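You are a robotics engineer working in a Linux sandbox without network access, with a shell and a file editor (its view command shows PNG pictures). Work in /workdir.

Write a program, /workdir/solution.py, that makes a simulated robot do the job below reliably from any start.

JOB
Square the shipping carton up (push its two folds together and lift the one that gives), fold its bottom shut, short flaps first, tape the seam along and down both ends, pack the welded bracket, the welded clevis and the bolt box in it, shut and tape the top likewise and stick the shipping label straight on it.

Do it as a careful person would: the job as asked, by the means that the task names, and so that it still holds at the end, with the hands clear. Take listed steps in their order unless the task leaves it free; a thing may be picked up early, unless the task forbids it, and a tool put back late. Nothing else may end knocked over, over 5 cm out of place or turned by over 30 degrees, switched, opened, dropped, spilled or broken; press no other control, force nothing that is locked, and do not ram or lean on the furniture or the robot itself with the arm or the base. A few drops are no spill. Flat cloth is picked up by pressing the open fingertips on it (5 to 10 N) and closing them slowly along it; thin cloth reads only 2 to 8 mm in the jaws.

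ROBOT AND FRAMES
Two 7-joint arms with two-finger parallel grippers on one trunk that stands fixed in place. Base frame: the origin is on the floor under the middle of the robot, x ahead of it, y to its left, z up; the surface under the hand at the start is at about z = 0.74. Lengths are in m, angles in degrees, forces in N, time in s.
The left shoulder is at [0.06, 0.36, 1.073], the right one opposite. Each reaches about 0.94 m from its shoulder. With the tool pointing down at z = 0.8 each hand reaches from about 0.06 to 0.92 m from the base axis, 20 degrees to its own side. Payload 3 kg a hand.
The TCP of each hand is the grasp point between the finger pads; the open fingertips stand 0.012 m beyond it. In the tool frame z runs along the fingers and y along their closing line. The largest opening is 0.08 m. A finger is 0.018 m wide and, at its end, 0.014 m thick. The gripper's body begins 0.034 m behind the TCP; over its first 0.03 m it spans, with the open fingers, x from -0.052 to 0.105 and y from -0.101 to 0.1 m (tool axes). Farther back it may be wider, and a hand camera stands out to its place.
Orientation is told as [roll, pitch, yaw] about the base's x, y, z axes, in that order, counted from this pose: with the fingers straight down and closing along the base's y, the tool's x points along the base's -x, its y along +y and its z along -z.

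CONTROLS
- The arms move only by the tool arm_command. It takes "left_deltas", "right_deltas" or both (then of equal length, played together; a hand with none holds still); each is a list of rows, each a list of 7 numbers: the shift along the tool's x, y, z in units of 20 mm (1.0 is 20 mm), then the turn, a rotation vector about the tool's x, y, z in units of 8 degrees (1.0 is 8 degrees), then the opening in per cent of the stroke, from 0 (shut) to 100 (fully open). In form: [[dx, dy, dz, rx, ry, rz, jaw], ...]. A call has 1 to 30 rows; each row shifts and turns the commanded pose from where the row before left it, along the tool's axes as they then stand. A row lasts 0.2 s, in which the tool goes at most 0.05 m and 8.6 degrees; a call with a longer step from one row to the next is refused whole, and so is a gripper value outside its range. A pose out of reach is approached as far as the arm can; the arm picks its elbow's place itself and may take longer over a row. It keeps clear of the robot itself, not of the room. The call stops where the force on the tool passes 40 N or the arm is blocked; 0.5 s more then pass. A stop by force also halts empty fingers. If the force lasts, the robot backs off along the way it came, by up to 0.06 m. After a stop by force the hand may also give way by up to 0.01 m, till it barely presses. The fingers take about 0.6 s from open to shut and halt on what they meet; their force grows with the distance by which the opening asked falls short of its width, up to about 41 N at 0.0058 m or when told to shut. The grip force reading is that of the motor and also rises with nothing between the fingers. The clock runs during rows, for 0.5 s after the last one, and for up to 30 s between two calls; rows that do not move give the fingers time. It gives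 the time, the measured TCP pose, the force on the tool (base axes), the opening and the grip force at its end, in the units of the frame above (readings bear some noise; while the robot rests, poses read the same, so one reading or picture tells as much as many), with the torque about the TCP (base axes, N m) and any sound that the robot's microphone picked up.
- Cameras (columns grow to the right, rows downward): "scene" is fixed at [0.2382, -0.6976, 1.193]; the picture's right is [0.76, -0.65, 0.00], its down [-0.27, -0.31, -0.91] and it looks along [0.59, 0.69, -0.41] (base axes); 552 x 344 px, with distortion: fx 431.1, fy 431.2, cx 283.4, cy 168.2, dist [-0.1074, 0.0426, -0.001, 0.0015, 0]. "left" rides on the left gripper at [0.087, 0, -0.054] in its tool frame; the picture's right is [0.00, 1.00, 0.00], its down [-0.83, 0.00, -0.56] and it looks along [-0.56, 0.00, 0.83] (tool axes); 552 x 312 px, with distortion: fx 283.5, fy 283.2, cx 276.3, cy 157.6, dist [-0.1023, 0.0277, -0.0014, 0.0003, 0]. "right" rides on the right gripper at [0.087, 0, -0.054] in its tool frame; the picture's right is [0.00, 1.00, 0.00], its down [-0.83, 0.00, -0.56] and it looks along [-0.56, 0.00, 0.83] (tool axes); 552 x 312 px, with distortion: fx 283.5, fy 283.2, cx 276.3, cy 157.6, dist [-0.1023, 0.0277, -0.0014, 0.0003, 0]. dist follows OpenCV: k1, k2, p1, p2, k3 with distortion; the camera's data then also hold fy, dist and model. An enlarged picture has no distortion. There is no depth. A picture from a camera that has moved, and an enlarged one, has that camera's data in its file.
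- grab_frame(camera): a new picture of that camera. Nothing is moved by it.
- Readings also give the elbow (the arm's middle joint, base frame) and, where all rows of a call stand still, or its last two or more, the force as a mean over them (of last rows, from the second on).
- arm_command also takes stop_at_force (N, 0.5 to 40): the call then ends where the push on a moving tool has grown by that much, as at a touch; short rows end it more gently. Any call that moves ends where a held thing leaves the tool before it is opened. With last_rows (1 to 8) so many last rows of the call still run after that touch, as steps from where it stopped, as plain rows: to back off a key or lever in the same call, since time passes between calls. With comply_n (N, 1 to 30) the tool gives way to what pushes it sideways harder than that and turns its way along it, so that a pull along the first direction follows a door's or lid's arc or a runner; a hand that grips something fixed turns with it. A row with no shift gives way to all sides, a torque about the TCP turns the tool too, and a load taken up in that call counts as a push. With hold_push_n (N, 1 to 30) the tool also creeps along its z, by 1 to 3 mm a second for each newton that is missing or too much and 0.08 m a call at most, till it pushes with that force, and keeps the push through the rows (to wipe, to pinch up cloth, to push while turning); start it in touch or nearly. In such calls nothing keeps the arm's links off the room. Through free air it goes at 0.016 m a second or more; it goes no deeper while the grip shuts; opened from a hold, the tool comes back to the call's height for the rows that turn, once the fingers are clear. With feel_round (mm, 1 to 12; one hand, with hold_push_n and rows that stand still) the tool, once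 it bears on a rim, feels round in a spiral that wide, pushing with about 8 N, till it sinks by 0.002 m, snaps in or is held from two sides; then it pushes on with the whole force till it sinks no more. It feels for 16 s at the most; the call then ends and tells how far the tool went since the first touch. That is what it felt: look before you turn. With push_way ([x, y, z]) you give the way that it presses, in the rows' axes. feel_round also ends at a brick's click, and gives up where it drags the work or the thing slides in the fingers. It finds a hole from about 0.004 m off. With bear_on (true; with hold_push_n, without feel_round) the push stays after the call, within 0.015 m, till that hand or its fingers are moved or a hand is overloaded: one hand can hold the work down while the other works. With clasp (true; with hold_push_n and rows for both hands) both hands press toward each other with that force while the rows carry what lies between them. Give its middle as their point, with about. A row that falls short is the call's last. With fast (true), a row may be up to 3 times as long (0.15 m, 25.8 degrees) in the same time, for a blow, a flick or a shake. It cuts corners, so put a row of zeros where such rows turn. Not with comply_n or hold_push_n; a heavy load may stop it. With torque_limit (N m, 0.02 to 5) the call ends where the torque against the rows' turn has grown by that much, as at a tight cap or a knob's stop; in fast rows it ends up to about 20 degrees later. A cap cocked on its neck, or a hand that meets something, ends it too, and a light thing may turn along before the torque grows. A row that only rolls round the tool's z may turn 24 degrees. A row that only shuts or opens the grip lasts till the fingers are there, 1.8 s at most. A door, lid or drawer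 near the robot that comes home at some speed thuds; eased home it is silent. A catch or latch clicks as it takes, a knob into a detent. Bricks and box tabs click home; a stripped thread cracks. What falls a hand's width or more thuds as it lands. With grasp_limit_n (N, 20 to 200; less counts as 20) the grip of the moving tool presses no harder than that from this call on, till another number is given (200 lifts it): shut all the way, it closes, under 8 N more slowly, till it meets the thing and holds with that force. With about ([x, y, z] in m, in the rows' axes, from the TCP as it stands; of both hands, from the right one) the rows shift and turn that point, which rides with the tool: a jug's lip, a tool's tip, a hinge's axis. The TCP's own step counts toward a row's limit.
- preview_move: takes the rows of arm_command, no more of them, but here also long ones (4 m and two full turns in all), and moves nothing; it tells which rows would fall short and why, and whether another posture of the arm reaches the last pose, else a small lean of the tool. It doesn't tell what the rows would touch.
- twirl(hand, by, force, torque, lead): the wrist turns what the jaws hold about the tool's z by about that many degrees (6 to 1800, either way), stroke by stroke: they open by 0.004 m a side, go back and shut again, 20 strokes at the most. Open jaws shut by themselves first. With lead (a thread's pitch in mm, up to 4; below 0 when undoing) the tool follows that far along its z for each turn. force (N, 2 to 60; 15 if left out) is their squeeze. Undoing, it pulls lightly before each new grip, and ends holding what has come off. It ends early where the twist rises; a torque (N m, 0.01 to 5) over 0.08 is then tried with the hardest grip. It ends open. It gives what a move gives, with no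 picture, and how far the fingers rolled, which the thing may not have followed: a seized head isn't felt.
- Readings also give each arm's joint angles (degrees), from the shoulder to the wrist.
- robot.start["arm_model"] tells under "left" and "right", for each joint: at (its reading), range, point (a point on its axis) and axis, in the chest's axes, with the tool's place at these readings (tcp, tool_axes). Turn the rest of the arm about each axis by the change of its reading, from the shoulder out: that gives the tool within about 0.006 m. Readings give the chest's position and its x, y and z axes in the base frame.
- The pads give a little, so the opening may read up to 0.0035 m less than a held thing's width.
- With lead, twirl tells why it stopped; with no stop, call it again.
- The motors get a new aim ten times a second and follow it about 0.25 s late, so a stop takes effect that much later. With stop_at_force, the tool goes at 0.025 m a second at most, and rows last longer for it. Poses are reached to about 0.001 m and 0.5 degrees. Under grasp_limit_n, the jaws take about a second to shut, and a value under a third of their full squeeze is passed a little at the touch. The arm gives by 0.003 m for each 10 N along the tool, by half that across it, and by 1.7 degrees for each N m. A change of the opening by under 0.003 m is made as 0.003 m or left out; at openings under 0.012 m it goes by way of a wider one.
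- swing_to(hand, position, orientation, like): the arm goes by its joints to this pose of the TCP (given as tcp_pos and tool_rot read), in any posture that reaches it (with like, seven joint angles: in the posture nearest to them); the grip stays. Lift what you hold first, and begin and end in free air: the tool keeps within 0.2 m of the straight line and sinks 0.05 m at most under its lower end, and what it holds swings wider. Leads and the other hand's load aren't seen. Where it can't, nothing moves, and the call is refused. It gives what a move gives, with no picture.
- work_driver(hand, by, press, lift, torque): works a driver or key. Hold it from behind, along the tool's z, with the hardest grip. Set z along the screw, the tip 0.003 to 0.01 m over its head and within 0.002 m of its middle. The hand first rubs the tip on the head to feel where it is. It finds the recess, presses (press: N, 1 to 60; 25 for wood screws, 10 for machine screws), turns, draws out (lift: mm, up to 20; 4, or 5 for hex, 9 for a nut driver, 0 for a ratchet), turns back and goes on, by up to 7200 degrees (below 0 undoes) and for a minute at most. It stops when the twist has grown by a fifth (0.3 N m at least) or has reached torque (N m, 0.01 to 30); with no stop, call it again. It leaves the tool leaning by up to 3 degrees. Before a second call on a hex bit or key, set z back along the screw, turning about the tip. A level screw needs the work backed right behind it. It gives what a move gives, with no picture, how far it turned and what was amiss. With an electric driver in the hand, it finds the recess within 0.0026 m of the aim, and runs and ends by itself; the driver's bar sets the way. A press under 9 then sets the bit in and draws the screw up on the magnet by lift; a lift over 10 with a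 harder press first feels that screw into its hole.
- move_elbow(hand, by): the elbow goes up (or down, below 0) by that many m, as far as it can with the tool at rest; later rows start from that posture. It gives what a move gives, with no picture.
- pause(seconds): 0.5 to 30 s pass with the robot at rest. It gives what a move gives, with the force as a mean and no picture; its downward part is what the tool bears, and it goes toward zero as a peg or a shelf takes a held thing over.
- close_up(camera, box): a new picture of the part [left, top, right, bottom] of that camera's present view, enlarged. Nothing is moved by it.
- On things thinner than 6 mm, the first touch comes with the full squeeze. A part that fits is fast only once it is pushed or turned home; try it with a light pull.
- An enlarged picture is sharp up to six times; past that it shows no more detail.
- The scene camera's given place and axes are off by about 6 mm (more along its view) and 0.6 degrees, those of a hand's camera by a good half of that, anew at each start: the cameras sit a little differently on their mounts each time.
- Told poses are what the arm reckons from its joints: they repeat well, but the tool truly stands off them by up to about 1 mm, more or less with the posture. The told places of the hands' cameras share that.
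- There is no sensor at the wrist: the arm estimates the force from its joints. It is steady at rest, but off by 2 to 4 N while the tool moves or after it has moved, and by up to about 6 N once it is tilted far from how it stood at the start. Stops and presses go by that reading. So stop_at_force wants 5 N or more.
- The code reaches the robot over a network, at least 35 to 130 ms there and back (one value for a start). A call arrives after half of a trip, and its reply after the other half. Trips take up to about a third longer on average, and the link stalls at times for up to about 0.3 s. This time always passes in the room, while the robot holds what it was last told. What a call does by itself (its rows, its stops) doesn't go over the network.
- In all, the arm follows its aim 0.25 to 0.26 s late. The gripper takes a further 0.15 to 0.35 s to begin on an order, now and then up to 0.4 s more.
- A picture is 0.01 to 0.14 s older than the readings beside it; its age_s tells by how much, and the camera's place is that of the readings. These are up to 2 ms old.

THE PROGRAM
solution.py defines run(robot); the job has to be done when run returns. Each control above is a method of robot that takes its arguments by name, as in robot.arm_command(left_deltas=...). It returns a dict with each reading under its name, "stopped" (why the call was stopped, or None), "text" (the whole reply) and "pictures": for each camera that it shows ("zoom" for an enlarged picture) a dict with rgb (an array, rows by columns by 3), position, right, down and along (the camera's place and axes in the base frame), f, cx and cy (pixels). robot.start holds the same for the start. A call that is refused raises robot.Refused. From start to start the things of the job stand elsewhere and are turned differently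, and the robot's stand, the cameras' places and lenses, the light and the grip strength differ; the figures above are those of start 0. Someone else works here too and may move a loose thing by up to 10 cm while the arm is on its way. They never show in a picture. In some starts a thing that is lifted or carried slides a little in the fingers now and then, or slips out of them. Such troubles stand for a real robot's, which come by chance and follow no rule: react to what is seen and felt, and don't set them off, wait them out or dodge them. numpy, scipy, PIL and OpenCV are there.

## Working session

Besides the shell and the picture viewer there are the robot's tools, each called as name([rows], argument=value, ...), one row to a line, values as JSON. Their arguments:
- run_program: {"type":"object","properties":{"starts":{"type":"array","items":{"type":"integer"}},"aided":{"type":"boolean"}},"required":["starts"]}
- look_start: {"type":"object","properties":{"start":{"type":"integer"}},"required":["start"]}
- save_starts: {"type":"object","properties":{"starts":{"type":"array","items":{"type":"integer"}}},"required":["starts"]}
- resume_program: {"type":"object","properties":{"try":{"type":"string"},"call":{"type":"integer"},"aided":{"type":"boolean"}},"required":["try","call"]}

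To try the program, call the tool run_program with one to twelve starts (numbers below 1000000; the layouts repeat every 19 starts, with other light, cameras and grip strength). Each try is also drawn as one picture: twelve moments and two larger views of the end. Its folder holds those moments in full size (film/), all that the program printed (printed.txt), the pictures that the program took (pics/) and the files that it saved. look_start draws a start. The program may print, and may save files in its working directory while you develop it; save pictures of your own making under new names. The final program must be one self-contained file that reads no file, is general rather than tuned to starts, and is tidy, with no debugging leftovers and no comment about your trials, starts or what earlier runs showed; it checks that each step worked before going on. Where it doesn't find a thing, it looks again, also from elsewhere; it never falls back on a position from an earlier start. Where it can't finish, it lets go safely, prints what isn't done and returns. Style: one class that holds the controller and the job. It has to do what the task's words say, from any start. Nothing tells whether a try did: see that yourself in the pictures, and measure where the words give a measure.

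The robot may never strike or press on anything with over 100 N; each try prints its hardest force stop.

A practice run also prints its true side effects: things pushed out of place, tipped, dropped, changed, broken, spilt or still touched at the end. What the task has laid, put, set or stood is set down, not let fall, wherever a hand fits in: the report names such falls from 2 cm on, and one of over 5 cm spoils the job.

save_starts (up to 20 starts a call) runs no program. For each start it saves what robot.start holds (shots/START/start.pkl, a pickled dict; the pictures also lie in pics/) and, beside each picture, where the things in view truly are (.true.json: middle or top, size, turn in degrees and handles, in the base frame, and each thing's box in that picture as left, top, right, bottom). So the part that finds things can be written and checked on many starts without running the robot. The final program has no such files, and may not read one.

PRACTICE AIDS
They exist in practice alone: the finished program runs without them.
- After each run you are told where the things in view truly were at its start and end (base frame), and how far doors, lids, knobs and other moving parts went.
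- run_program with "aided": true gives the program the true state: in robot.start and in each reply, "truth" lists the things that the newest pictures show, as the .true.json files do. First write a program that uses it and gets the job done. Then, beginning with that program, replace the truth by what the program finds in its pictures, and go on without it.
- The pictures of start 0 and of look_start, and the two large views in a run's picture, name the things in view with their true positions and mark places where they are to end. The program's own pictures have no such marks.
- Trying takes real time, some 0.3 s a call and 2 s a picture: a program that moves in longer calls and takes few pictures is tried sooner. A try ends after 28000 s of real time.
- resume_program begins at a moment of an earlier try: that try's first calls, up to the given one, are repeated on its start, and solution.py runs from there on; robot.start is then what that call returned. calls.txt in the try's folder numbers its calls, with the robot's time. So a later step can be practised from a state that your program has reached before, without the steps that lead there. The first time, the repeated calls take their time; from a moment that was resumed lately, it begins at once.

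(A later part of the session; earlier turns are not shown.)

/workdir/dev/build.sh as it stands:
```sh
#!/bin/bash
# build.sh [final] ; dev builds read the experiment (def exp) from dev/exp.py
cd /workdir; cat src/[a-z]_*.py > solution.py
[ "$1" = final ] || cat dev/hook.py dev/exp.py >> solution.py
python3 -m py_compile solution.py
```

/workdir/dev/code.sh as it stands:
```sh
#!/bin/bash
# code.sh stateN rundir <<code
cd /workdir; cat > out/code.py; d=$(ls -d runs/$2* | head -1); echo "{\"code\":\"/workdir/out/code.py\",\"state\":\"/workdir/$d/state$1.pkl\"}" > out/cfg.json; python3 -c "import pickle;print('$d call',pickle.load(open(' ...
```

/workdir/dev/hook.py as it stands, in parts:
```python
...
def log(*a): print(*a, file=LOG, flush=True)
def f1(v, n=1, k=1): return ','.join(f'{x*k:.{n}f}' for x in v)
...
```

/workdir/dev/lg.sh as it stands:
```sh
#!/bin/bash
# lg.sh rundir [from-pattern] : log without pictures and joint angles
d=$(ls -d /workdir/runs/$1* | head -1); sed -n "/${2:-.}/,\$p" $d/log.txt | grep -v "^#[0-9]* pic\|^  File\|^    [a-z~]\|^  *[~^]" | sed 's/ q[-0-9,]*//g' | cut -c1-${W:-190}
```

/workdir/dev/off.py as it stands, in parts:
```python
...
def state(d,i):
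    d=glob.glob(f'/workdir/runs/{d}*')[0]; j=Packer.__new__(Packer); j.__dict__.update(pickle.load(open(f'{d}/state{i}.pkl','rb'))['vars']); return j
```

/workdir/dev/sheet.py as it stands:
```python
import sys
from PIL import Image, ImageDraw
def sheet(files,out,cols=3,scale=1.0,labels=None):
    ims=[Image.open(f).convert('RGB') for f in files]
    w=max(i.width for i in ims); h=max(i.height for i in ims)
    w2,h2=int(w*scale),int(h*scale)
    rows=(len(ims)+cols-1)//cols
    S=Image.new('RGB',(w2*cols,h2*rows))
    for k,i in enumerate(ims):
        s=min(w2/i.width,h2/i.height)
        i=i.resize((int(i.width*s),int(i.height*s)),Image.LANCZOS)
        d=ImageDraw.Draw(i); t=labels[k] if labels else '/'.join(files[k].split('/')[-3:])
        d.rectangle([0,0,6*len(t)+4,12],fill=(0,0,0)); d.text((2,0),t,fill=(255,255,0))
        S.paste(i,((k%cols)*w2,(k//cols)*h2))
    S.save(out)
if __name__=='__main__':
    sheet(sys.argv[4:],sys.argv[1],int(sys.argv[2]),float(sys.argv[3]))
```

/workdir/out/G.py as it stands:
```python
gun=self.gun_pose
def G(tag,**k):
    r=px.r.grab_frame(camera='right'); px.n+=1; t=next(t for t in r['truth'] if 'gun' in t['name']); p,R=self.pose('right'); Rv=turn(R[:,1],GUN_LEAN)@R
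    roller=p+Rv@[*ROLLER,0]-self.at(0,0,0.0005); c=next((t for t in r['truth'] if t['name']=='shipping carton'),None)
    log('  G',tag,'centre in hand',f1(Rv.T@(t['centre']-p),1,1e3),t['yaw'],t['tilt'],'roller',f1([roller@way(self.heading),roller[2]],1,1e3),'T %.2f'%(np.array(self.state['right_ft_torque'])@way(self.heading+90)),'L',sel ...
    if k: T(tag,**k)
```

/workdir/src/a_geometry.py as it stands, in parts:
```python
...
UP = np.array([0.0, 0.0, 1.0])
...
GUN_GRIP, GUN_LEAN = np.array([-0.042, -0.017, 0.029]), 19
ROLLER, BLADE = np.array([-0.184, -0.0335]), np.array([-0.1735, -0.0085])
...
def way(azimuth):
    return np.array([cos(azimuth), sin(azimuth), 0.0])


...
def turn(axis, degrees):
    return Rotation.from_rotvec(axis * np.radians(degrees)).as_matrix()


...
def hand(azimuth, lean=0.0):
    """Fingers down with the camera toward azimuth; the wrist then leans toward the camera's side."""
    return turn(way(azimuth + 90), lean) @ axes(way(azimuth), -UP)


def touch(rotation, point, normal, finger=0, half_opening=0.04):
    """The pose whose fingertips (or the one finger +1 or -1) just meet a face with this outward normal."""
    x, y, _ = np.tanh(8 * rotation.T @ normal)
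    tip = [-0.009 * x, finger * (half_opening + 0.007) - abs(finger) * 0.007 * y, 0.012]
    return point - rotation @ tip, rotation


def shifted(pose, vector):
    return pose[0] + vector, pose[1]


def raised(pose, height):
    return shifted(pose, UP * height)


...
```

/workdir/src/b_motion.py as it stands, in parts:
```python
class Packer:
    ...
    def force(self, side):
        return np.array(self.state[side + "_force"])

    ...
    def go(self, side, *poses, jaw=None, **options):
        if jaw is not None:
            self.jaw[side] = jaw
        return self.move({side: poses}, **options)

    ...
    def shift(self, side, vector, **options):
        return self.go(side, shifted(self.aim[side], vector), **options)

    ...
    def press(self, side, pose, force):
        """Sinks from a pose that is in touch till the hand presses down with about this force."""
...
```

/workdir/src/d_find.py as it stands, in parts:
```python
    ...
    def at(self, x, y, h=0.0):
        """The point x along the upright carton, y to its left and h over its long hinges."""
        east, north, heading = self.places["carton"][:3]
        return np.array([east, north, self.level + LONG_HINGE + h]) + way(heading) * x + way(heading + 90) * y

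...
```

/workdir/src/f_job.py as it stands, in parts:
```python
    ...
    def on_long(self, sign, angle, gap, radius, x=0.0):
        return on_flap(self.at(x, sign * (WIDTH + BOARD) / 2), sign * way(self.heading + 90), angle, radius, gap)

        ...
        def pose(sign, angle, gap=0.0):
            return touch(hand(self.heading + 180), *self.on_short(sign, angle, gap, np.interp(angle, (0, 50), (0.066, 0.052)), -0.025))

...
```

```bash
cd /workdir; for r in 030 031 032 033 034 035 044; do echo "== $r"; grep -n "heard\|rip\|snap" runs/${r}_start0/log.txt 2>/dev/null | cut -c1-220 | head -40; done
```

```text
== 030
26: t=171.1 r p=776.2 -225.6 1127.1 e=-1.4 -0.3 3.2 r=115 88 5 er=0.4 -0.8 -0.2 F=-0.7 -2.4 -2.2 T=0.02 0.30 -0.03 w=22.0 g=40.6 q=-21 28 22 98 93 70 53 heard: rip
== 031
3:cmd 118.0 -50.0 -15 at 123.9 -51.1 F 4.3 -1.9 L [-3.8, 2.6, 10.9] ['heard: rip']
6:cmd 116.0 -30.0 -15 at 123.0 -31.8 F 5.0 -3.5 L [-4.1, 2.6, 10.5] ['heard: rip']
8:cmd 116.0 -12.0 -15 at 122.7 -13.7 F 6.1 -2.5 L [-4.6, 2.7, 10.6] ['heard: rip']
13:cmd 114.2 1.7 -15 at 120.2 1.5 F 4.3 1.4 L [-4.3, 2.6, 10.5] ['heard: rip']
== 032
4:wall 167.5 at 121.4 -40.0 F 6.0 -1.8 L [-5.5, 2.9, 10.7] ['heard: rip'] [-17.  50.  18.  73.  86.  70.  81.]
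6:wall 169.8 at 121.0 -2.3 F 6.3 -2.3 L [-5.5, 3.1, 10.8] ['heard: rip'] [-17.  47.  18.  73.  86.  70.  84.]
7:edge 172.2 at 113.7 9.6 F 1.2 -0.8 L [-4.4, 2.4, 10.4] ['heard: rip'] [-19.  39.  20.  82.  88.  69.  75.]
8:top 173.9 at 88.8 12.5 F -0.1 5.7 L [-3.5, 1.2, 9.2] ['heard: rip'] [-21.  32.  21.  93.  91.  69.  66.]
9:top 176.3 at 48.9 12.5 F 0.6 5.1 L [-4.2, 2.0, 9.8] ['heard: rip'] [-22.  22.  23. 106.  95.  70.  57.]
10:top 178.7 at -0.6 12.3 F 0.5 6.1 L [-4.1, 1.7, 9.8] ['heard: rip'] [-23.  12.  25. 120. 101.  71.  48.]
17:top 188.9 at -51.5 12.1 F 1.5 5.7 L [-7.6, 2.9, 20.0] ['heard: rip, rip'] [-22.  -5.  26. 138. 109.  74.  29.]
18:top 192.8 at -116.0 9.3 F -2.7 2.6 L [-7.8, 3.4, 20.6] ['heard: rip, rip'] [-16. -25.  30. 159. 121.  77.   8.]
== 033
1:top 188.3 at -46.6 12.1 F 0.8 16.0 L [-8.0, 3.6, 20.6] ['heard: rip'] [-22.  -2.  26. 134. 107.  74.  34.]
2:top 191.3 at -101.6 11.7 F 0.9 13.7 L [-7.6, 2.9, 19.7] ['heard: rip, rip'] [-18. -16.  26. 150. 115.  76.  22.]
3:edge 195.2 at -126.7 -7.3 F -2.1 2.3 L [-7.8, 3.5, 20.6] ['heard: rip'] [-13. -27.  34. 167. 129.  78. -11.]
== 034
1:top 188.3 at -50.1 12.2 F -0.4 6.8 T 0.10 L [-8.1, 3.5, 19.9] ['heard: rip'] [-22.  -2.  26. 135. 107.  74.  35.]
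2:top 191.3 at -109.1 12.0 F -0.4 5.3 T 0.01 L [-8.2, 3.6, 20.1] ['heard: rip, rip'] [-18. -17.  27. 150. 115.  76.  24.]
7:in 199.9 at -127.9 -21.3 F -4.3 -1.9 T 0.98 L [-7.7, 3.1, 20.5] ['heard: rip'] [-15. -24.  36. 166. 130.  79. -12.]
12:down 204.2 at -123.9 -41.8 F -7.4 -0.6 T 1.38 L [-4.6, 1.9, 19.8] ['heard: rip'] [-16. -19.  36. 165. 128.  80. -16.]
== 035
1:cut41 207.7 at -124.5 -58.7 F -5.4 -2.0 T 1.38 L [-4.3, 1.8, 20.2] ['heard: snap'] [-18. -15.  35. 162. 125.  79. -11.]
== 044
21:touch 612.2 at 121.4 -69.4 F 5.0 -1.7 L [-2.6, 5.8, 9.6] ['heard: rip'] [-16.  64.  23.  61.  72.  80.  66.]
22:wall 613.7 at 120.9 -49.6 F 5.2 -1.9 L [-2.7, 5.8, 9.7] ['heard: rip, snap, rip'] [-16.  62.  23.  62.  72.  80.  68.]
24:wall 616.2 at 119.9 -0.9 F 5.4 -1.0 L [-3.0, 5.9, 10.0] ['heard: rip'] [-17.  57.  24.  64.  72.  80.  71.]
26:top 619.9 at 88.7 12.0 F 1.1 5.6 L [-2.2, 5.1, 9.4] ['heard: rip'] [-20.  50.  25.  76.  75.  79.  67.]
27:top 621.9 at 48.5 12.1 F -0.5 8.2 L [-2.3, 5.3, 9.5] ['heard: rip'] [-23.  40.  27.  91.  78.  78.  58.]
28:top 624.2 at -0.8 12.0 F 0.8 6.6 L [-1.4, 4.8, 8.7] ['heard: rip'] [-27.  30.  29. 108.  82.  79.  47.]
35:top 634.3 at -51.0 11.7 F 0.3 7.7 L [-7.0, 2.8, 13.4] ['heard: rip'] [-31.  16.  30. 125.  86.  83.  31.]
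36:top 637.5 at -111.4 11.2 F -3.2 7.5 L [-6.6, 2.5, 13.5] ['heard: rip, rip'] [-32.   2.  30. 143.  90.  88.  16.]
38:in 642.8 at -126.2 -22.7 F -7.5 0.4 L [-5.5, 2.1, 13.9] ['heard: rip'] [-31.   0.  29. 158.  91.  89. -24.]
39:down 644.3 at -125.0 -62.8 F -6.6 -0.8 L [-5.3, 2.0, 13.7] ['heard: rip, snap, rip'] [-30.  10.  28. 156.  89.  85. -30.]
40:cut41 645.9 at -125.9 -58.5 F -5.0 -2.4 L [-5.1, 1.9, 13.3] ['heard: snap'] [-30.   8.  28. 154.  89.  86. -21.]
```

```bash
cd /workdir; dev/lg.sh 063 | tail -30; dev/lg.sh 064 | tail -40; ls runs/064_start57 runs/044_start0 runs/035_start0
```

```text
#124 240 travel R 707,-480,819 F1,-1,1 w80.0
#125 241  R 707,-481,769 F1,-0,4 w80.0
  G h0 centre in hand -40.9,18.5,-0.0 10.0 1 roller 294.1,-149.0 T 0.31 L [-0.7, 0.5, 9.5] ([0.63, -0.258, 0.866], -10.0)
#127 243 grip R 706,-481,769 F-0,-1,3 w22.0g23
  G a2 centre in hand -41.2,17.1,-0.4 10.0 1 roller 293.5,-149.6 T 0.36 L [-1.3, 0.5, 10.6] ([0.63, -0.258, 0.866], -10.0)
  T a2 ([0.63, -0.258, 0.866], -10.0, 90) {} [] L [-1.3, 0.5, 10.6] R [-0.4, -1.3, 3.2]
#131 245  R 707,-480,799 F1,0,-4 w22.0g23
  G lift centre in hand -41.8,17.7,-1.0 10.0 1 roller 293.9,-117.6 T 0.36 L [-1.1, 0.3, 9.6] ([0.63, -0.258, 0.866], -10.0)
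#133 250  R 850,-215,1063 F0,1,-7 w22.0g23
  G b0 centre in hand -42.8,17.9,-1.5 175.0 89 roller 143.1,-30.2 T -0.07 L [-1.4, 0.8, 10.7] ([0.63, -0.258, 0.866], -10.0)
  T b0 ([0.63, -0.258, 0.866], -10.0, 90) {} [] L [-1.4, 0.8, 10.7] R [0.5, 0.6, -6.6]
#137 253  R 845,-215,1022 F0,-1,-6 w22.0g23
  G b1 centre in hand -42.0,17.4,-0.4 177.0 89 roller 137.1,-70.4 T 0.01 L [-1.1, 1.0, 10.4] ([0.63, -0.258, 0.866], -10.0)
#139 254  R 836,-213,1022 F0,-0,-6 w22.0g23
  G F0 centre in hand -43.1,17.5,-0.7 177.0 89 roller 127.0,-70.3 T 0.04 L [-0.6, 0.6, 10.0] ([0.63, -0.258, 0.866], -10.0)
#141 255  R 833,-213,1023 F2,1,-6 w22.0g24
  G F3 centre in hand -41.9,16.6,-0.4 177.0 89 roller 126.3,-70.6 T -0.41 L [-1.3, 1.1, 10.4] ([0.63, -0.258, 0.866], -10.0)
#143 256  R 830,-212,1024 F4,0,-6 w22.0g23
  G F5 centre in hand -42.0,17.7,-1.6 178.0 89 roller 125.4,-69.9 T -0.57 L [-1.1, 1.7, 10.5] ([0.63, -0.258, 0.866], -10.0)
#145 257  R 829,-212,1024 F4,-1,-6 w22.0g23
  G F7 centre in hand -42.3,17.7,-0.7 179.0 89 roller 124.6,-69.7 T -0.67 L [-1.2, 0.8, 10.3] ([0.63, -0.258, 0.866], -10.0)
#147 258  R 828,-212,1044 F4,-1,-8 w22.0g23 !! heard: rip
  G b2 centre in hand -41.8,17.8,-1.1 178.0 89 roller 123.2,-50.1 T -0.53 L [-1.5, 0.6, 10.6] ([0.63, -0.258, 0.866], -10.0)
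#149 260  R 828,-212,1092 F3,-1,-7 w22.2g23
  G b3 centre in hand -42.3,18.0,-0.7 180.0 89 roller 122.9,-2.4 T -0.81 L [-2.2, 1.4, 10.5] ([0.63, -0.258, 0.866], -10.0)
  T b3 ([0.63, -0.258, 0.866], -10.0, 90) {} [] L [-2.2, 1.4, 10.5] R [3.1, -0.8, -7.1]
#140 255  R 830,-213,1025 F4,0,-6 w22.0g23
  G F5 centre in hand -42.4,17.5,-0.9 178.0 89 roller 124.9,-69.6 T -0.68 L [-1.7, 0.2, 10.3] ([0.63, -0.258, 0.866], -10.0)
#142 256  R 826,-213,1025 F4,0,-6 w22.2g23
  G F8 centre in hand -41.8,18.5,-1.1 179.0 89 roller 122.3,-69.3 T -0.74 L [-1.5, 0.8, 10.0] ([0.63, -0.258, 0.866], -10.0)
#144 257  R 823,-213,1026 F6,-1,-6 w22.5g23
  G F11 centre in hand -42.0,18.6,-0.2 -179.0 89 roller 119.2,-68.1 T -0.77 L [-2.2, 0.9, 10.5] ([0.63, -0.258, 0.866], -10.0)
#146 258  R 820,-212,1027 F6,-1,-6 w23.0g23
  G F14 centre in hand -41.7,19.2,-0.6 -176.0 89 roller 115.7,-67.4 T -0.69 L [-2.6, 1.3, 10.7] ([0.629, -0.258, 0.866], -10.0)
#148 259  R 817,-211,1028 F6,-1,-6 w23.2g23
  G F17 centre in hand -41.4,20.7,-0.4 -170.0 88 roller 113.1,-66.5 T -0.85 L [-2.2, 1.2, 10.3] ([0.629, -0.258, 0.866], -10.0)
#150 260  R 819,-212,1036 F4,-0,-7 w23.2g23
  G h-0.06 centre in hand -41.3,20.5,-1.0 -172.0 88 roller 113.1,-57.9 T -0.62 L [-2.5, 1.2, 10.6] ([0.629, -0.258, 0.866], -10.0)
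#152 261  R 819,-212,1047 F3,-1,-7 w23.2g23
  G h-0.05 centre in hand -42.0,20.2,-0.9 -172.0 88 roller 113.2,-47.1 T -0.47 L [-2.4, 1.3, 10.4] ([0.629, -0.258, 0.866], -10.0)
#154 262  R 819,-211,1056 F3,-1,-7 w23.2g23
  G h-0.04 centre in hand -41.3,20.0,-1.4 -172.0 88 roller 113.4,-37.8 T -0.47 L [-2.3, 1.1, 10.5] ([0.629, -0.258, 0.866], -10.0)
#156 263  R 819,-211,1067 F2,-2,-6 w23.2g23
  G h-0.03 centre in hand -42.1,20.2,-0.6 -171.0 88 roller 113.3,-27.1 T -0.58 L [-2.4, 1.3, 10.5] ([0.629, -0.258, 0.866], -10.0)
#158 264  R 819,-212,1076 F3,-1,-7 w23.2g23
  G h-0.02 centre in hand -40.7,20.5,-1.0 -171.0 88 roller 113.0,-17.5 T -0.61 L [-2.2, 1.1, 10.3] ([0.629, -0.258, 0.866], -10.0)
#160 265  R 819,-212,1086 F4,-1,-7 w23.2g23
  G h-0.01 centre in hand -41.2,20.6,-1.0 -171.0 88 roller 113.0,-8.0 T -0.54 L [-2.3, 1.1, 10.3] ([0.629, -0.258, 0.866], -10.0)
#162 266  R 819,-211,1094 F3,-0,-7 w23.2g23
  G h-0.002 centre in hand -41.6,20.7,-1.2 -171.0 88 roller 113.0,0.4 T -0.60 L [-2.2, 1.1, 10.1] ([0.629, -0.258, 0.866], -10.0)
#164 268  R 823,-212,1099 F0,-0,-5 w23.0g23
  G a20 centre in hand -42.1,20.2,-1.2 -176.0 88 roller 115.1,5.7 T -0.24 L [-2.3, 1.2, 10.4] ([0.629, -0.258, 0.866], -10.0)
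#166 269  R 825,-212,1100 F0,-1,-5 w22.5g23
  G a40 centre in hand -42.9,18.3,-1.2 -179.0 89 roller 116.9,7.2 T -0.19 L [-2.4, 1.1, 10.6] ([0.629, -0.258, 0.866], -10.0)
#168 270  R 825,-212,1102 F-0,-1,-7 w22.2g23
  G a60 centre in hand -43.0,18.3,-1.1 -180.0 89 roller 116.8,8.4 T -0.24 L [-2.3, 1.1, 10.4] ([0.629, -0.258, 0.866], -10.0)
#170 270  R 822,-212,1102 F3,-1,-6 w22.2g23
  G a90 centre in hand -43.2,18.0,-1.3 -180.0 89 roller 116.6,8.7 T -0.53 L [-1.9, 0.8, 9.6] ([0.629, -0.258, 0.866], -10.0)
#172 272  R 805,-210,1107 F8,-2,-2 w23.0g23 !! heard: rip
  G x0.1 centre in hand -42.7,20.7,-0.7 -161.0 89 roller 109.0,9.8 T -0.82 L [-2.2, 1.0, 9.9] ([0.629, -0.258, 0.866], -10.0)
#174 273  R 785,-206,1103 F7,-2,-5 w26.0g23 !! heard: rip
  G x0.08 centre in hand -40.5,25.6,-1.5 -40.0 87 roller 88.7,6.1 T -0.83 L [-2.8, 1.5, 9.9] ([0.629, -0.258, 0.866], -10.0)
#176 274  R 766,-203,1103 F8,-2,-6 w28.5g23
  G x0.06 centre in hand -39.5,29.9,-2.0 -29.0 85 roller 69.9,6.1 T -1.03 L [-4.1, 1.8, 10.6] ([0.629, -0.258, 0.867], -10.0)
  T z ([0.629, -0.258, 0.867], -10.0, 90) {} [] L [-4.1, 1.8, 10.6] R [8.2, -1.5, -5.6]
runs/035_start0:
calls.txt
film
film.png
log.txt
pics
printed.txt
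solution.py
v_d19.json
v_d19.png
v_d27.json
v_d27.png
v_d35.json
v_d35.png
v_d45.json
v_d45.png
v_e1.json
v_e1.png
v_f0.json
v_f0.png
v_f1.json
v_f1.png
v_f2.json
v_f2.png
v_f3.json
v_f3.png

runs/044_start0:
calls.txt
film
film.png
log.txt
pics
printed.txt
solution.py
v_a2.json
v_a2.png
v_a4.json
v_a4.png
v_a5.json
v_a5.png
v_a6.json
v_a6.png
v_a7.json
v_a7.png
v_b0.json
v_b0.png
v_b1.json
v_b1.png
v_c0.json
v_c0.png
v_c1.json
v_c1.png
v_d0.json
v_d0.png
v_d1.json
v_d1.png
v_d2.json
v_d2.png
v_d3.json
v_d3.png

runs/064_start57:
calls.txt
film
film.png
log.txt
pics
printed.txt
shots.pkl
solution.py
v_z.png
```

```bash
cd /workdir; ls runs/063_start57 runs/061_start57 runs/062_start57 runs/029_start0 runs/030_start0 | grep -v json; python3 dev/sheet.py out/a.png 3 1 runs/063_start57/v_*.png runs/064_start57/v_z.png runs/030_start0/v_*.png
```

```text
runs/029_start0:
calls.txt
film
film.png
log.txt
pics
printed.txt
solution.py
v_g0.png
v_g1.png
v_g2.png
v_h0.png
v_h1.png
v_h2.png
v_i089.png

runs/030_start0:
calls.txt
film
film.png
log.txt
pics
printed.txt
solution.py
v_b0.png
v_b1.png
v_d0.png
v_d1.png
v_d4.png
v_e0.png
v_e1.png
v_sc.png

runs/061_start57:
calls.txt
film
film.png
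log.txt
pics
printed.txt
shots.pkl
solution.py

runs/062_start57:
calls.txt
film
film.png
log.txt
pics
printed.txt
shots.pkl
solution.py
v_a2.png
v_b0.png
v_b3.png

runs/063_start57:
calls.txt
film
film.png
log.txt
pics
printed.txt
shots.pkl
solution.py
v_a2.png
v_b0.png
v_b3.png
```

View /workdir/out/a.png

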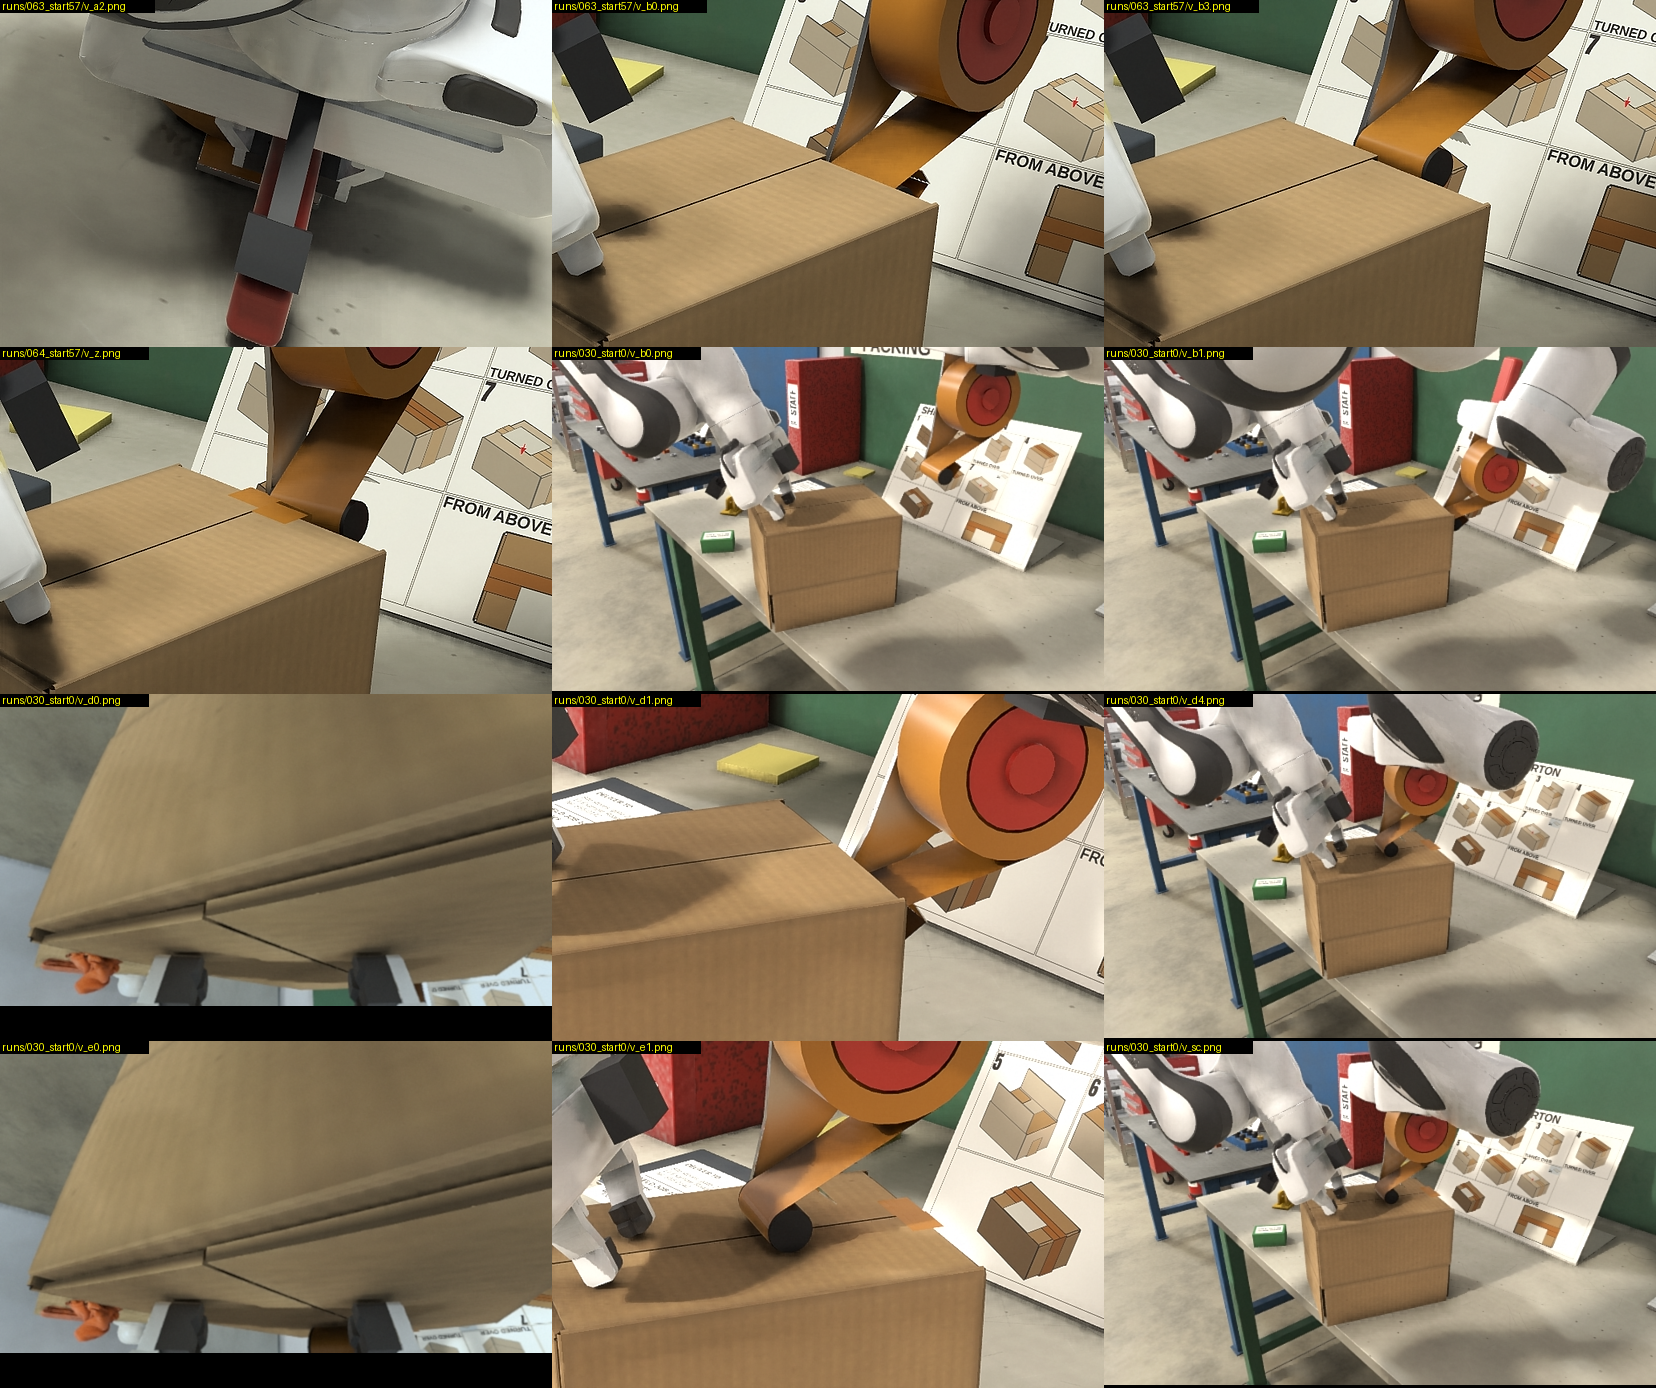

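```bash
cd /workdir
cat >> out/G.py <<'E'
def S(tag):
    p,R=self.pose('right'); Rv=turn(R[:,1],GUN_LEAN)@R; roller=p+Rv@[*ROLLER,0]-self.at(0,0,0.0005)
    log('  S',tag,'roller',f1([roller@way(self.heading),roller[2]],1,1e3),'T %.2f'%(np.array(self.state['right_ft_torque'])@way(self.heading+90)),'F',f1(self.force('right'),1),'w%.1f'%(self.state['right_width']*1e3),[l for l in self.state['text'].split('\n') if 'heard' in l])
E
dev/code.sh 3 056 <<'E'
px.n=139
exec(open('/workdir/out/G.py').read())
self.places['carton']=np.array([0.646,-0.1817,-9.4755,87.9]); self.jaw['right']=0
self.go('right',gun(.133,-.05,5),step=.008); S('free')
for F in (0,3,5,7,9,11):
    self.go('right',gun(.1255,-.05,5,0,F),step=.008); S('F%d'%F)
G('a',pic=True,at=self.at(.11,0,0))
self.go('right',gun(.130,-.05,5),gun(.130,-.03,5),step=.008); S('free')
for F in (3,5,7,9,11):
    self.go('right',gun(.1255,-.03,5,0,F),step=.008); S('F%d'%F)
self.go('right',gun(.130,-.03,5),gun(.130,-.012,5),step=.008); S('free')
for F in (3,5,7,9,11):
    self.go('right',gun(.1255,-.012,5,0,F),step=.008); S('F%d'%F)
self.go('right',gun(.130,-.012,5),step=.008); S('free')
G('b',pic=True,at=self.at(.11,0,0))
E
```

```text
runs/056_start57 call 117
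```

resume_program(try="063_start57", call=139, aided=true)

```text
start 57: the program ran to its end; ended at 275 s after 26 calls; force stops 0; side effects: dp carton back bottom is still touched; dp carton front bottom is still touched; dp gun is still touched; picture: runs/065_start57/film.png
truly, at the start (base frame, m): shipping carton middle [0.73, -0.075, 0.742], turned -90.0 degrees; welded bracket middle [0.712, 0.127, 0.759], turned -101.0 degrees; shipping carton inside top [0.685, -0.075, 0.818], turned -90.0 degrees; welded clevis middle [0.706, 0.284, 0.759], turned 32.0 degrees; bolt box middle [0.587, 0.106, 0.756], turned 147.0 degrees; shipping label middle [0.82, 0.14, 0.815], turned -90.0 degrees; shipping carton back bottom flap middle [0.641, -0.225, 0.751], turned to 0.0 degrees (shut 90.0, open 0.0); shipping carton front bottom flap middle [0.641, -0.075, 0.742], turned to 0.0 degrees (shut 90.0, open 0.0); shipping carton right bottom flap middle [0.645, -0.26, 0.744], turned to -0.0 degrees (shut 90.0, open 0.0); shipping carton left bottom flap middle [0.645, -0.04, 0.748], turned to 0.0 degrees (shut 90.0, open 0.0); shipping carton back wall middle [0.73, -0.225, 0.751], turned to 178.0 degrees (shut 90.0, open 0.0); shipping carton right wall middle [0.73, -0.26, 0.744], turned to 2.0 degrees (shut 90.0, open 0.0); shipping carton left wall middle [0.73, -0.04, 0.748], turned to 2.0 degrees (shut 90.0, open 0.0); shipping carton back top flap middle [0.819, -0.225, 0.751], turned to 0.0 degrees (shut 90.0, open 0.0); shipping carton front top flap middle [0.819, -0.075, 0.742], turned to 0.0 degrees (shut 90.0, open 0.0); shipping carton left top flap middle [0.815, -0.04, 0.748], turned to 0.0 degrees (shut 90.0, open 0.0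)
truly, at the end (base frame, m): shipping carton middle [0.629, -0.258, 0.866], turned -10.0 degrees; welded bracket middle [0.578, 0.45, 0.759], turned -160.0 degrees; shipping carton inside top [0.643, -0.182, 0.911], turned -10.0 degrees; welded clevis middle [0.706, 0.284, 0.759], turned 32.0 degrees; bolt box middle [0.58, 0.271, 0.756], turned -160.0 degrees; shipping label middle [0.82, 0.14, 0.815], turned -90.0 degrees; shipping carton left bottom flap middle [0.573, -0.172, 0.913], turned to 89.7 degrees (shut 90.0, open 0.0); red tape gun middle [0.812, -0.21, 1.048], turned -24.0 degrees; shipping carton left wall middle [0.536, -0.164, 0.866], turned to 87.4 degrees (shut 90.0, open 0.0); shipping carton front bottom flap middle [0.636, -0.22, 0.917], turned to 90.0 degrees (shut 90.0, open 0.0); shipping carton back bottom flap middle [0.656, -0.146, 0.917], turned to 90.1 degrees (shut 90.0, open 0.0); shipping carton back wall middle [0.662, -0.108, 0.866], turned to 92.6 degrees (shut 90.0, open 0.0); shipping carton right bottom flap middle [0.719, -0.194, 0.913], turned to 89.7 degrees (shut 90.0, open 0.0); shipping carton left top flap middle [0.536, -0.164, 0.781], turned to 0.0 degrees (shut 90.0, open 0.0); shipping carton front top flap middle [0.63, -0.256, 0.778], turned to 3.5 degrees (shut 90.0, open 0.0); shipping carton right wall middle [0.756, -0.202, 0.866], turned to 87.4 degrees (shut 90.0, open 0.0)
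truly, parts that move: shipping carton back bottom flap turns from 90 (shut) to 0 (open) degrees: 0 at the start, 0 to 90.1 on the way, 90.1 at the end; shipping carton front bottom flap turns from 90 (shut) to 0 (open) degrees: 0 at the start, 0 to 90 on the way, 90 at the end; shipping carton right bottom flap turns from 90 (shut) to 0 (open) degrees: -0 at the start, -0 to 89.7 on the way, 89.7 at the end; shipping carton left bottom flap turns from 90 (shut) to 0 (open) degrees: 0 at the start, 0 to 89.7 on the way, 89.7 at the end; shipping carton back wall turns from 90 (shut) to 0 (open) degrees: 178 at the start, 92.6 to 178 on the way, 92.6 at the end; shipping carton right wall turns from 90 (shut) to 0 (open) degrees: 2 at the start, 2 to 87.4 on the way, 87.4 at the end; shipping carton left wall turns from 90 (shut) to 0 (open) degrees: 2 at the start, 2 to 87.4 on the way, 87.4 at the end; shipping carton back top flap turns from 90 (shut) to 0 (open) degrees: 0 at the start, 0 to 0 on the way, 0 at the end
```

```bash
cd /workdir; grep "^  [SG]\|Error" $(ls -d runs/*/ | sort | tail -1)log.txt | cut -c1-170
```

```text
  S free roller 132.8,-51.1 T -0.02 F 0.9,-0.2,-5.9 w22.0 []
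  S F0 roller 126.6,-51.0 T -0.11 F 2.2,-0.3,-4.9 w22.0 []
  S F3 roller 126.3,-50.1 T -0.42 F 4.3,-0.9,-5.6 w22.0 []
  S F5 roller 125.3,-50.4 T -0.68 F 6.2,-1.1,-4.9 w22.0 ['heard: rip']
  S F7 roller 122.9,-50.8 T -0.83 F 6.5,-1.0,-5.1 w22.2 []
  S F9 roller 120.6,-49.8 T -0.77 F 6.3,-1.3,-6.1 w22.5 []
  S F11 roller 118.7,-49.9 T -0.78 F 6.5,-0.8,-5.7 w22.5 []
  G a centre in hand -41.6,18.9,-1.5 -16.0 89 roller 118.7,-49.9 T -0.78 L [-1.7, 1.2, 10.4] ([0.63, -0.258, 0.866], -10.0)
  S free roller 129.7,-30.8 T -0.12 F -0.3,-0.9,-6.2 w22.0 []
  S F3 roller 125.9,-30.3 T -0.41 F 2.6,-1.0,-5.7 w22.0 []
  S F5 roller 125.3,-30.7 T -0.59 F 4.7,-0.7,-5.7 w22.0 ['heard: rip']
  S F7 roller 123.1,-30.6 T -0.68 F 5.6,-0.9,-5.4 w22.0 []
  S F9 roller 120.8,-30.3 T -0.80 F 5.6,-1.3,-6.1 w22.2 []
  S F11 roller 118.7,-30.1 T -0.73 F 5.1,-1.4,-6.7 w22.5 []
  S free roller 130.8,-12.4 T -0.03 F 1.3,0.3,-6.5 w22.0 []
  S F3 roller 125.5,-13.2 T -0.45 F 3.9,0.0,-6.5 w22.0 []
  S F5 roller 124.9,-12.5 T -0.69 F 5.3,-0.2,-6.5 w22.0 []
  S F7 roller 123.1,-12.5 T -0.66 F 5.3,-1.3,-6.3 w22.0 ['heard: rip']
  S F9 roller 121.1,-11.9 T -0.59 F 6.2,-1.3,-5.9 w22.2 []
  S F11 roller 119.1,-12.0 T -0.82 F 6.2,-1.4,-6.3 w22.5 []
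  S free roller 130.5,-13.3 T -0.00 F -0.8,-1.7,-5.9 w22.0 []
  G b centre in hand -44.0,16.7,-1.4 -24.0 89 roller 130.5,-13.3 T -0.00 L [-1.5, 1.1, 10.5] ([0.629, -0.258, 0.866], -10.0)
```

```bash
cd /workdir
dev/code.sh 3 056 <<'E'
px.n=139
exec(open('/workdir/out/G.py').read())
self.places['carton']=np.array([0.646,-0.1817,-9.4755,87.9]); self.jaw['right']=0
self.go('right',gun(.133,-.054,5),step=.008); S('free')
for h in (-.054,-.041,-.028,-.015):
    self.go('right',gun(.1255,h,5),gun(.1255,h,5,0,6),gun(.1255,h+.013,5,0,10),step=.004); S('h%g'%h)
self.go('right',gun(.128,-.002,5),gun(.127,.009,5),gun(.119,.017,5),gun(.108,.016,5),step=.006); S('over')
self.go('right',gun(.108,.0125,5,90,8),step=.003); S('press')
for x in (.08,.04,0):
    self.go('right',gun(x,.0125,5,90,8),step=.008); S('top')
G('a',pic=True,at=self.at(.05,0,0))
self.shift("left", UP * 0.03, step=0.01)
hold = touch(hand(self.heading + 90, 45), *self.on_long(1, 90, 0, 0.027))
self.go("left", shifted(self.aim["left"], way(self.heading + 90) * 0.06), raised(hold, 0.03), jaw=100)
self.go("left", raised(hold, -0.001), step=0.01)
self.press("left", hold, 15)
for x,p in ((-.05,12),(-.107,20)):
    self.go('right',gun(x,.0125,p,90,8),step=.008); S('top')
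self.go("right", gun(-0.115, 0.016, 25), gun(-0.127, 0.010, 35), gun(-0.132, -0.004, 50), gun(-0.130, -0.008, 60), step=0.008); S('near')
log(self.state['right_joint angles'])
G('b',pic=True,at=self.at(-.11,0,0))
for h in (-.008,-.020,-.032,-.044):
    self.go('right',gun(-.1255,h,60),gun(-.1255,h,60,180,6),gun(-.1255,h-.012,60,180,10),step=.004); S('h%g'%h)
G('c',pic=True,at=self.at(-.11,0,0))
E
```

```text
runs/056_start57 call 117
```

resume_program(try="063_start57", call=139, aided=true)

```text
start 57: the program ran to its end; ended at 302 s after 31 calls; force stops 0; side effects: dp carton back bottom is still touched; dp gun is still touched; picture: runs/066_start57/film.png
truly, at the start (base frame, m): shipping carton middle [0.73, -0.075, 0.742], turned -90.0 degrees; welded bracket middle [0.712, 0.127, 0.759], turned -101.0 degrees; shipping carton inside top [0.685, -0.075, 0.818], turned -90.0 degrees; welded clevis middle [0.706, 0.284, 0.759], turned 32.0 degrees; bolt box middle [0.587, 0.106, 0.756], turned 147.0 degrees; shipping label middle [0.82, 0.14, 0.815], turned -90.0 degrees; shipping carton back bottom flap middle [0.641, -0.225, 0.751], turned to 0.0 degrees (shut 90.0, open 0.0); shipping carton front bottom flap middle [0.641, -0.075, 0.742], turned to 0.0 degrees (shut 90.0, open 0.0); shipping carton right bottom flap middle [0.645, -0.26, 0.744], turned to -0.0 degrees (shut 90.0, open 0.0); shipping carton left bottom flap middle [0.645, -0.04, 0.748], turned to 0.0 degrees (shut 90.0, open 0.0); shipping carton back wall middle [0.73, -0.225, 0.751], turned to 178.0 degrees (shut 90.0, open 0.0); shipping carton right wall middle [0.73, -0.26, 0.744], turned to 2.0 degrees (shut 90.0, open 0.0); shipping carton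 left wall middle [0.73, -0.04, 0.748], turned to 2.0 degrees (shut 90.0, open 0.0); shipping carton back top flap middle [0.819, -0.225, 0.751], turned to 0.0 degrees (shut 90.0, open 0.0); shipping carton front top flap middle [0.819, -0.075, 0.742], turned to 0.0 degrees (shut 90.0, open 0.0); shipping carton left top flap middle [0.815, -0.04, 0.748], turned to 0.0 degrees (shut 90.0, open 0.0)
truly, at the end (base frame, m): shipping carton middle [0.633, -0.258, 0.866], turned -9.0 degrees; shipping carton inside top [0.645, -0.182, 0.911], turned -9.0 degrees; shipping label middle [0.82, 0.14, 0.815], turned -90.0 degrees; shipping carton back bottom flap middle [0.658, -0.145, 0.917], turned to 90.3 degrees (shut 90.0, open 0.0); shipping carton back wall middle [0.664, -0.107, 0.866], turned to 92.6 degrees (shut 90.0, open 0.0); red tape gun middle [0.433, -0.148, 0.975], turned -12.0 degrees; shipping carton left bottom flap middle [0.575, -0.172, 0.913], turned to 90.0 degrees (shut 90.0, open 0.0); shipping carton front bottom flap middle [0.639, -0.22, 0.917], turned to 90.3 degrees (shut 90.0, open 0.0); shipping carton left wall middle [0.538, -0.164, 0.866], turned to 87.4 degrees (shut 90.0, open 0.0); shipping carton back top flap middle [0.664, -0.109, 0.778], turned to 3.0 degrees (shut 90.0, open 0.0); shipping carton left top flap middle [0.538, -0.164, 0.781], turned to 0.0 degrees (shut 90.0, open 0.0); shipping carton front top flap middle [0.633, -0.257, 0.778], turned to 1.9 degrees (shut 90.0, open 0.0); label feeder middle [0.846, 0.14, 0.777], turned -90.0 degrees
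truly, parts that move: shipping carton back bottom flap turns from 90 (shut) to 0 (open) degrees: 0 at the start, 0 to 90.3 on the way, 90.3 at the end; shipping carton front bottom flap turns from 90 (shut) to 0 (open) degrees: 0 at the start, 0 to 90.3 on the way, 90.3 at the end; shipping carton right bottom flap turns from 90 (shut) to 0 (open) degrees: -0 at the start, -0 to -0 on the way, -0 at the end; shipping carton left bottom flap turns from 90 (shut) to 0 (open) degrees: 0 at the start, 0 to 90 on the way, 90 at the end; shipping carton back wall turns from 90 (shut) to 0 (open) degrees: 178 at the start, 92.6 to 178 on the way, 92.6 at the end; shipping carton right wall turns from 90 (shut) to 0 (open) degrees: 2 at the start, 2 to 87.4 on the way, 87.4 at the end; shipping carton left wall turns from 90 (shut) to 0 (open) degrees: 2 at the start, 2 to 87.4 on the way, 87.4 at the end; shipping carton back top flap turns from 90 (shut) to 0 (open) degrees: 0 at the start, 0 to 3 on the way, 3 at the end
```

```bash
cd /workdir; d=$(ls -d runs/*/ | sort | tail -1); grep "^  [SG]\|Error\|^\[\|!! [^h]" ${d}log.txt | cut -c1-170; tail -5 ${d}log.txt | cut -c1-200; python3 dev/sheet.py out/a.png 3 1 ${d}v_*.png
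```

```text
  S free roller 132.5,-54.6 T 0.03 F 1.6,0.3,-6.3 w22.0 []
  S h-0.054 roller 119.1,-40.8 T -0.84 F 5.5,-1.6,-7.2 w22.5 ['heard: rip']
  S h-0.041 roller 118.9,-28.2 T -0.82 F 5.2,-1.0,-6.3 w22.5 ['heard: rip']
  S h-0.028 roller 119.5,-15.2 T -0.79 F 5.0,-2.4,-7.1 w22.5 ['heard: rip']
  S h-0.015 roller 119.3,-1.9 T -0.81 F 5.8,-1.2,-7.1 w22.5 []
  S over roller 107.0,15.7 T 0.03 F 0.9,-0.2,-4.1 w22.0 []
  S press roller 107.9,14.7 T 0.29 F -0.5,-0.9,9.1 w22.0 ['heard: rip']
  S top roller 83.1,15.0 T -0.03 F 2.8,-0.3,6.6 w22.0 ['heard: rip']
  S top roller 42.7,14.9 T -0.05 F 2.6,-1.9,7.0 w22.0 ['heard: rip']
  S top roller 3.1,14.7 T -0.16 F 3.5,-0.5,7.5 w22.0 ['heard: rip']
  G a centre in hand -44.6,17.4,-1.2 -19.0 89 roller 3.1,14.7 T -0.16 L [-0.1, 1.8, 8.5] ([0.63, -0.258, 0.866], -10.0)
  S top roller -46.3,14.5 T -0.32 F 2.7,-0.1,9.7 w22.0 ['heard: rip, rip']
  S top roller -103.4,13.8 T -0.70 F 2.5,-1.2,7.2 w22.0 ['heard: rip, rip']
  S near roller -131.1,-10.5 T 0.24 F 2.3,0.0,-5.4 w22.0 []
[22.0, -32.5, -0.9, 173.7, 124.7, 54.0, -30.1]
  G b centre in hand -44.6,17.4,-1.2 -11.0 89 roller -131.1,-10.5 T 0.24 L [-2.8, 0.4, 13.4] ([0.63, -0.258, 0.866], -10.0)
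  S h-0.008 roller -121.4,-19.7 T 0.75 F -4.7,0.8,-1.3 w22.5 ['heard: rip']
  S h-0.02 roller -121.2,-31.5 T 0.79 F -5.2,2.7,-1.8 w22.5 []
  S h-0.032 roller -120.6,-43.8 T 0.66 F -5.9,1.6,-2.3 w22.5 ['heard: rip']
  S h-0.044 roller -120.5,-55.1 T 0.54 F -4.7,0.4,-2.0 w22.5 []
  G c centre in hand -44.7,14.9,-2.1 -12.0 89 roller -120.5,-55.1 T 0.54 L [1.4, -1.8, 12.4] ([0.633, -0.258, 0.866], -9.0)
  S h-0.032 roller -120.6,-43.8 T 0.66 F -5.9,1.6,-2.3 w22.5 ['heard: rip']
#167 302  R 388,-138,985 F-5,0,-2 w22.5g23 q20,-20,-3,172,126,61,-38
  S h-0.044 roller -120.5,-55.1 T 0.54 F -4.7,0.4,-2.0 w22.5 []
  G c centre in hand -44.7,14.9,-2.1 -12.0 89 roller -120.5,-55.1 T 0.54 L [1.4, -1.8, 12.4] ([0.633, -0.258, 0.866], -9.0)
  T c ([0.633, -0.258, 0.866], -9.0, 90) {} [] L [1.4, -1.8, 12.4] R [-4.7, 0.4, -2.0]
```

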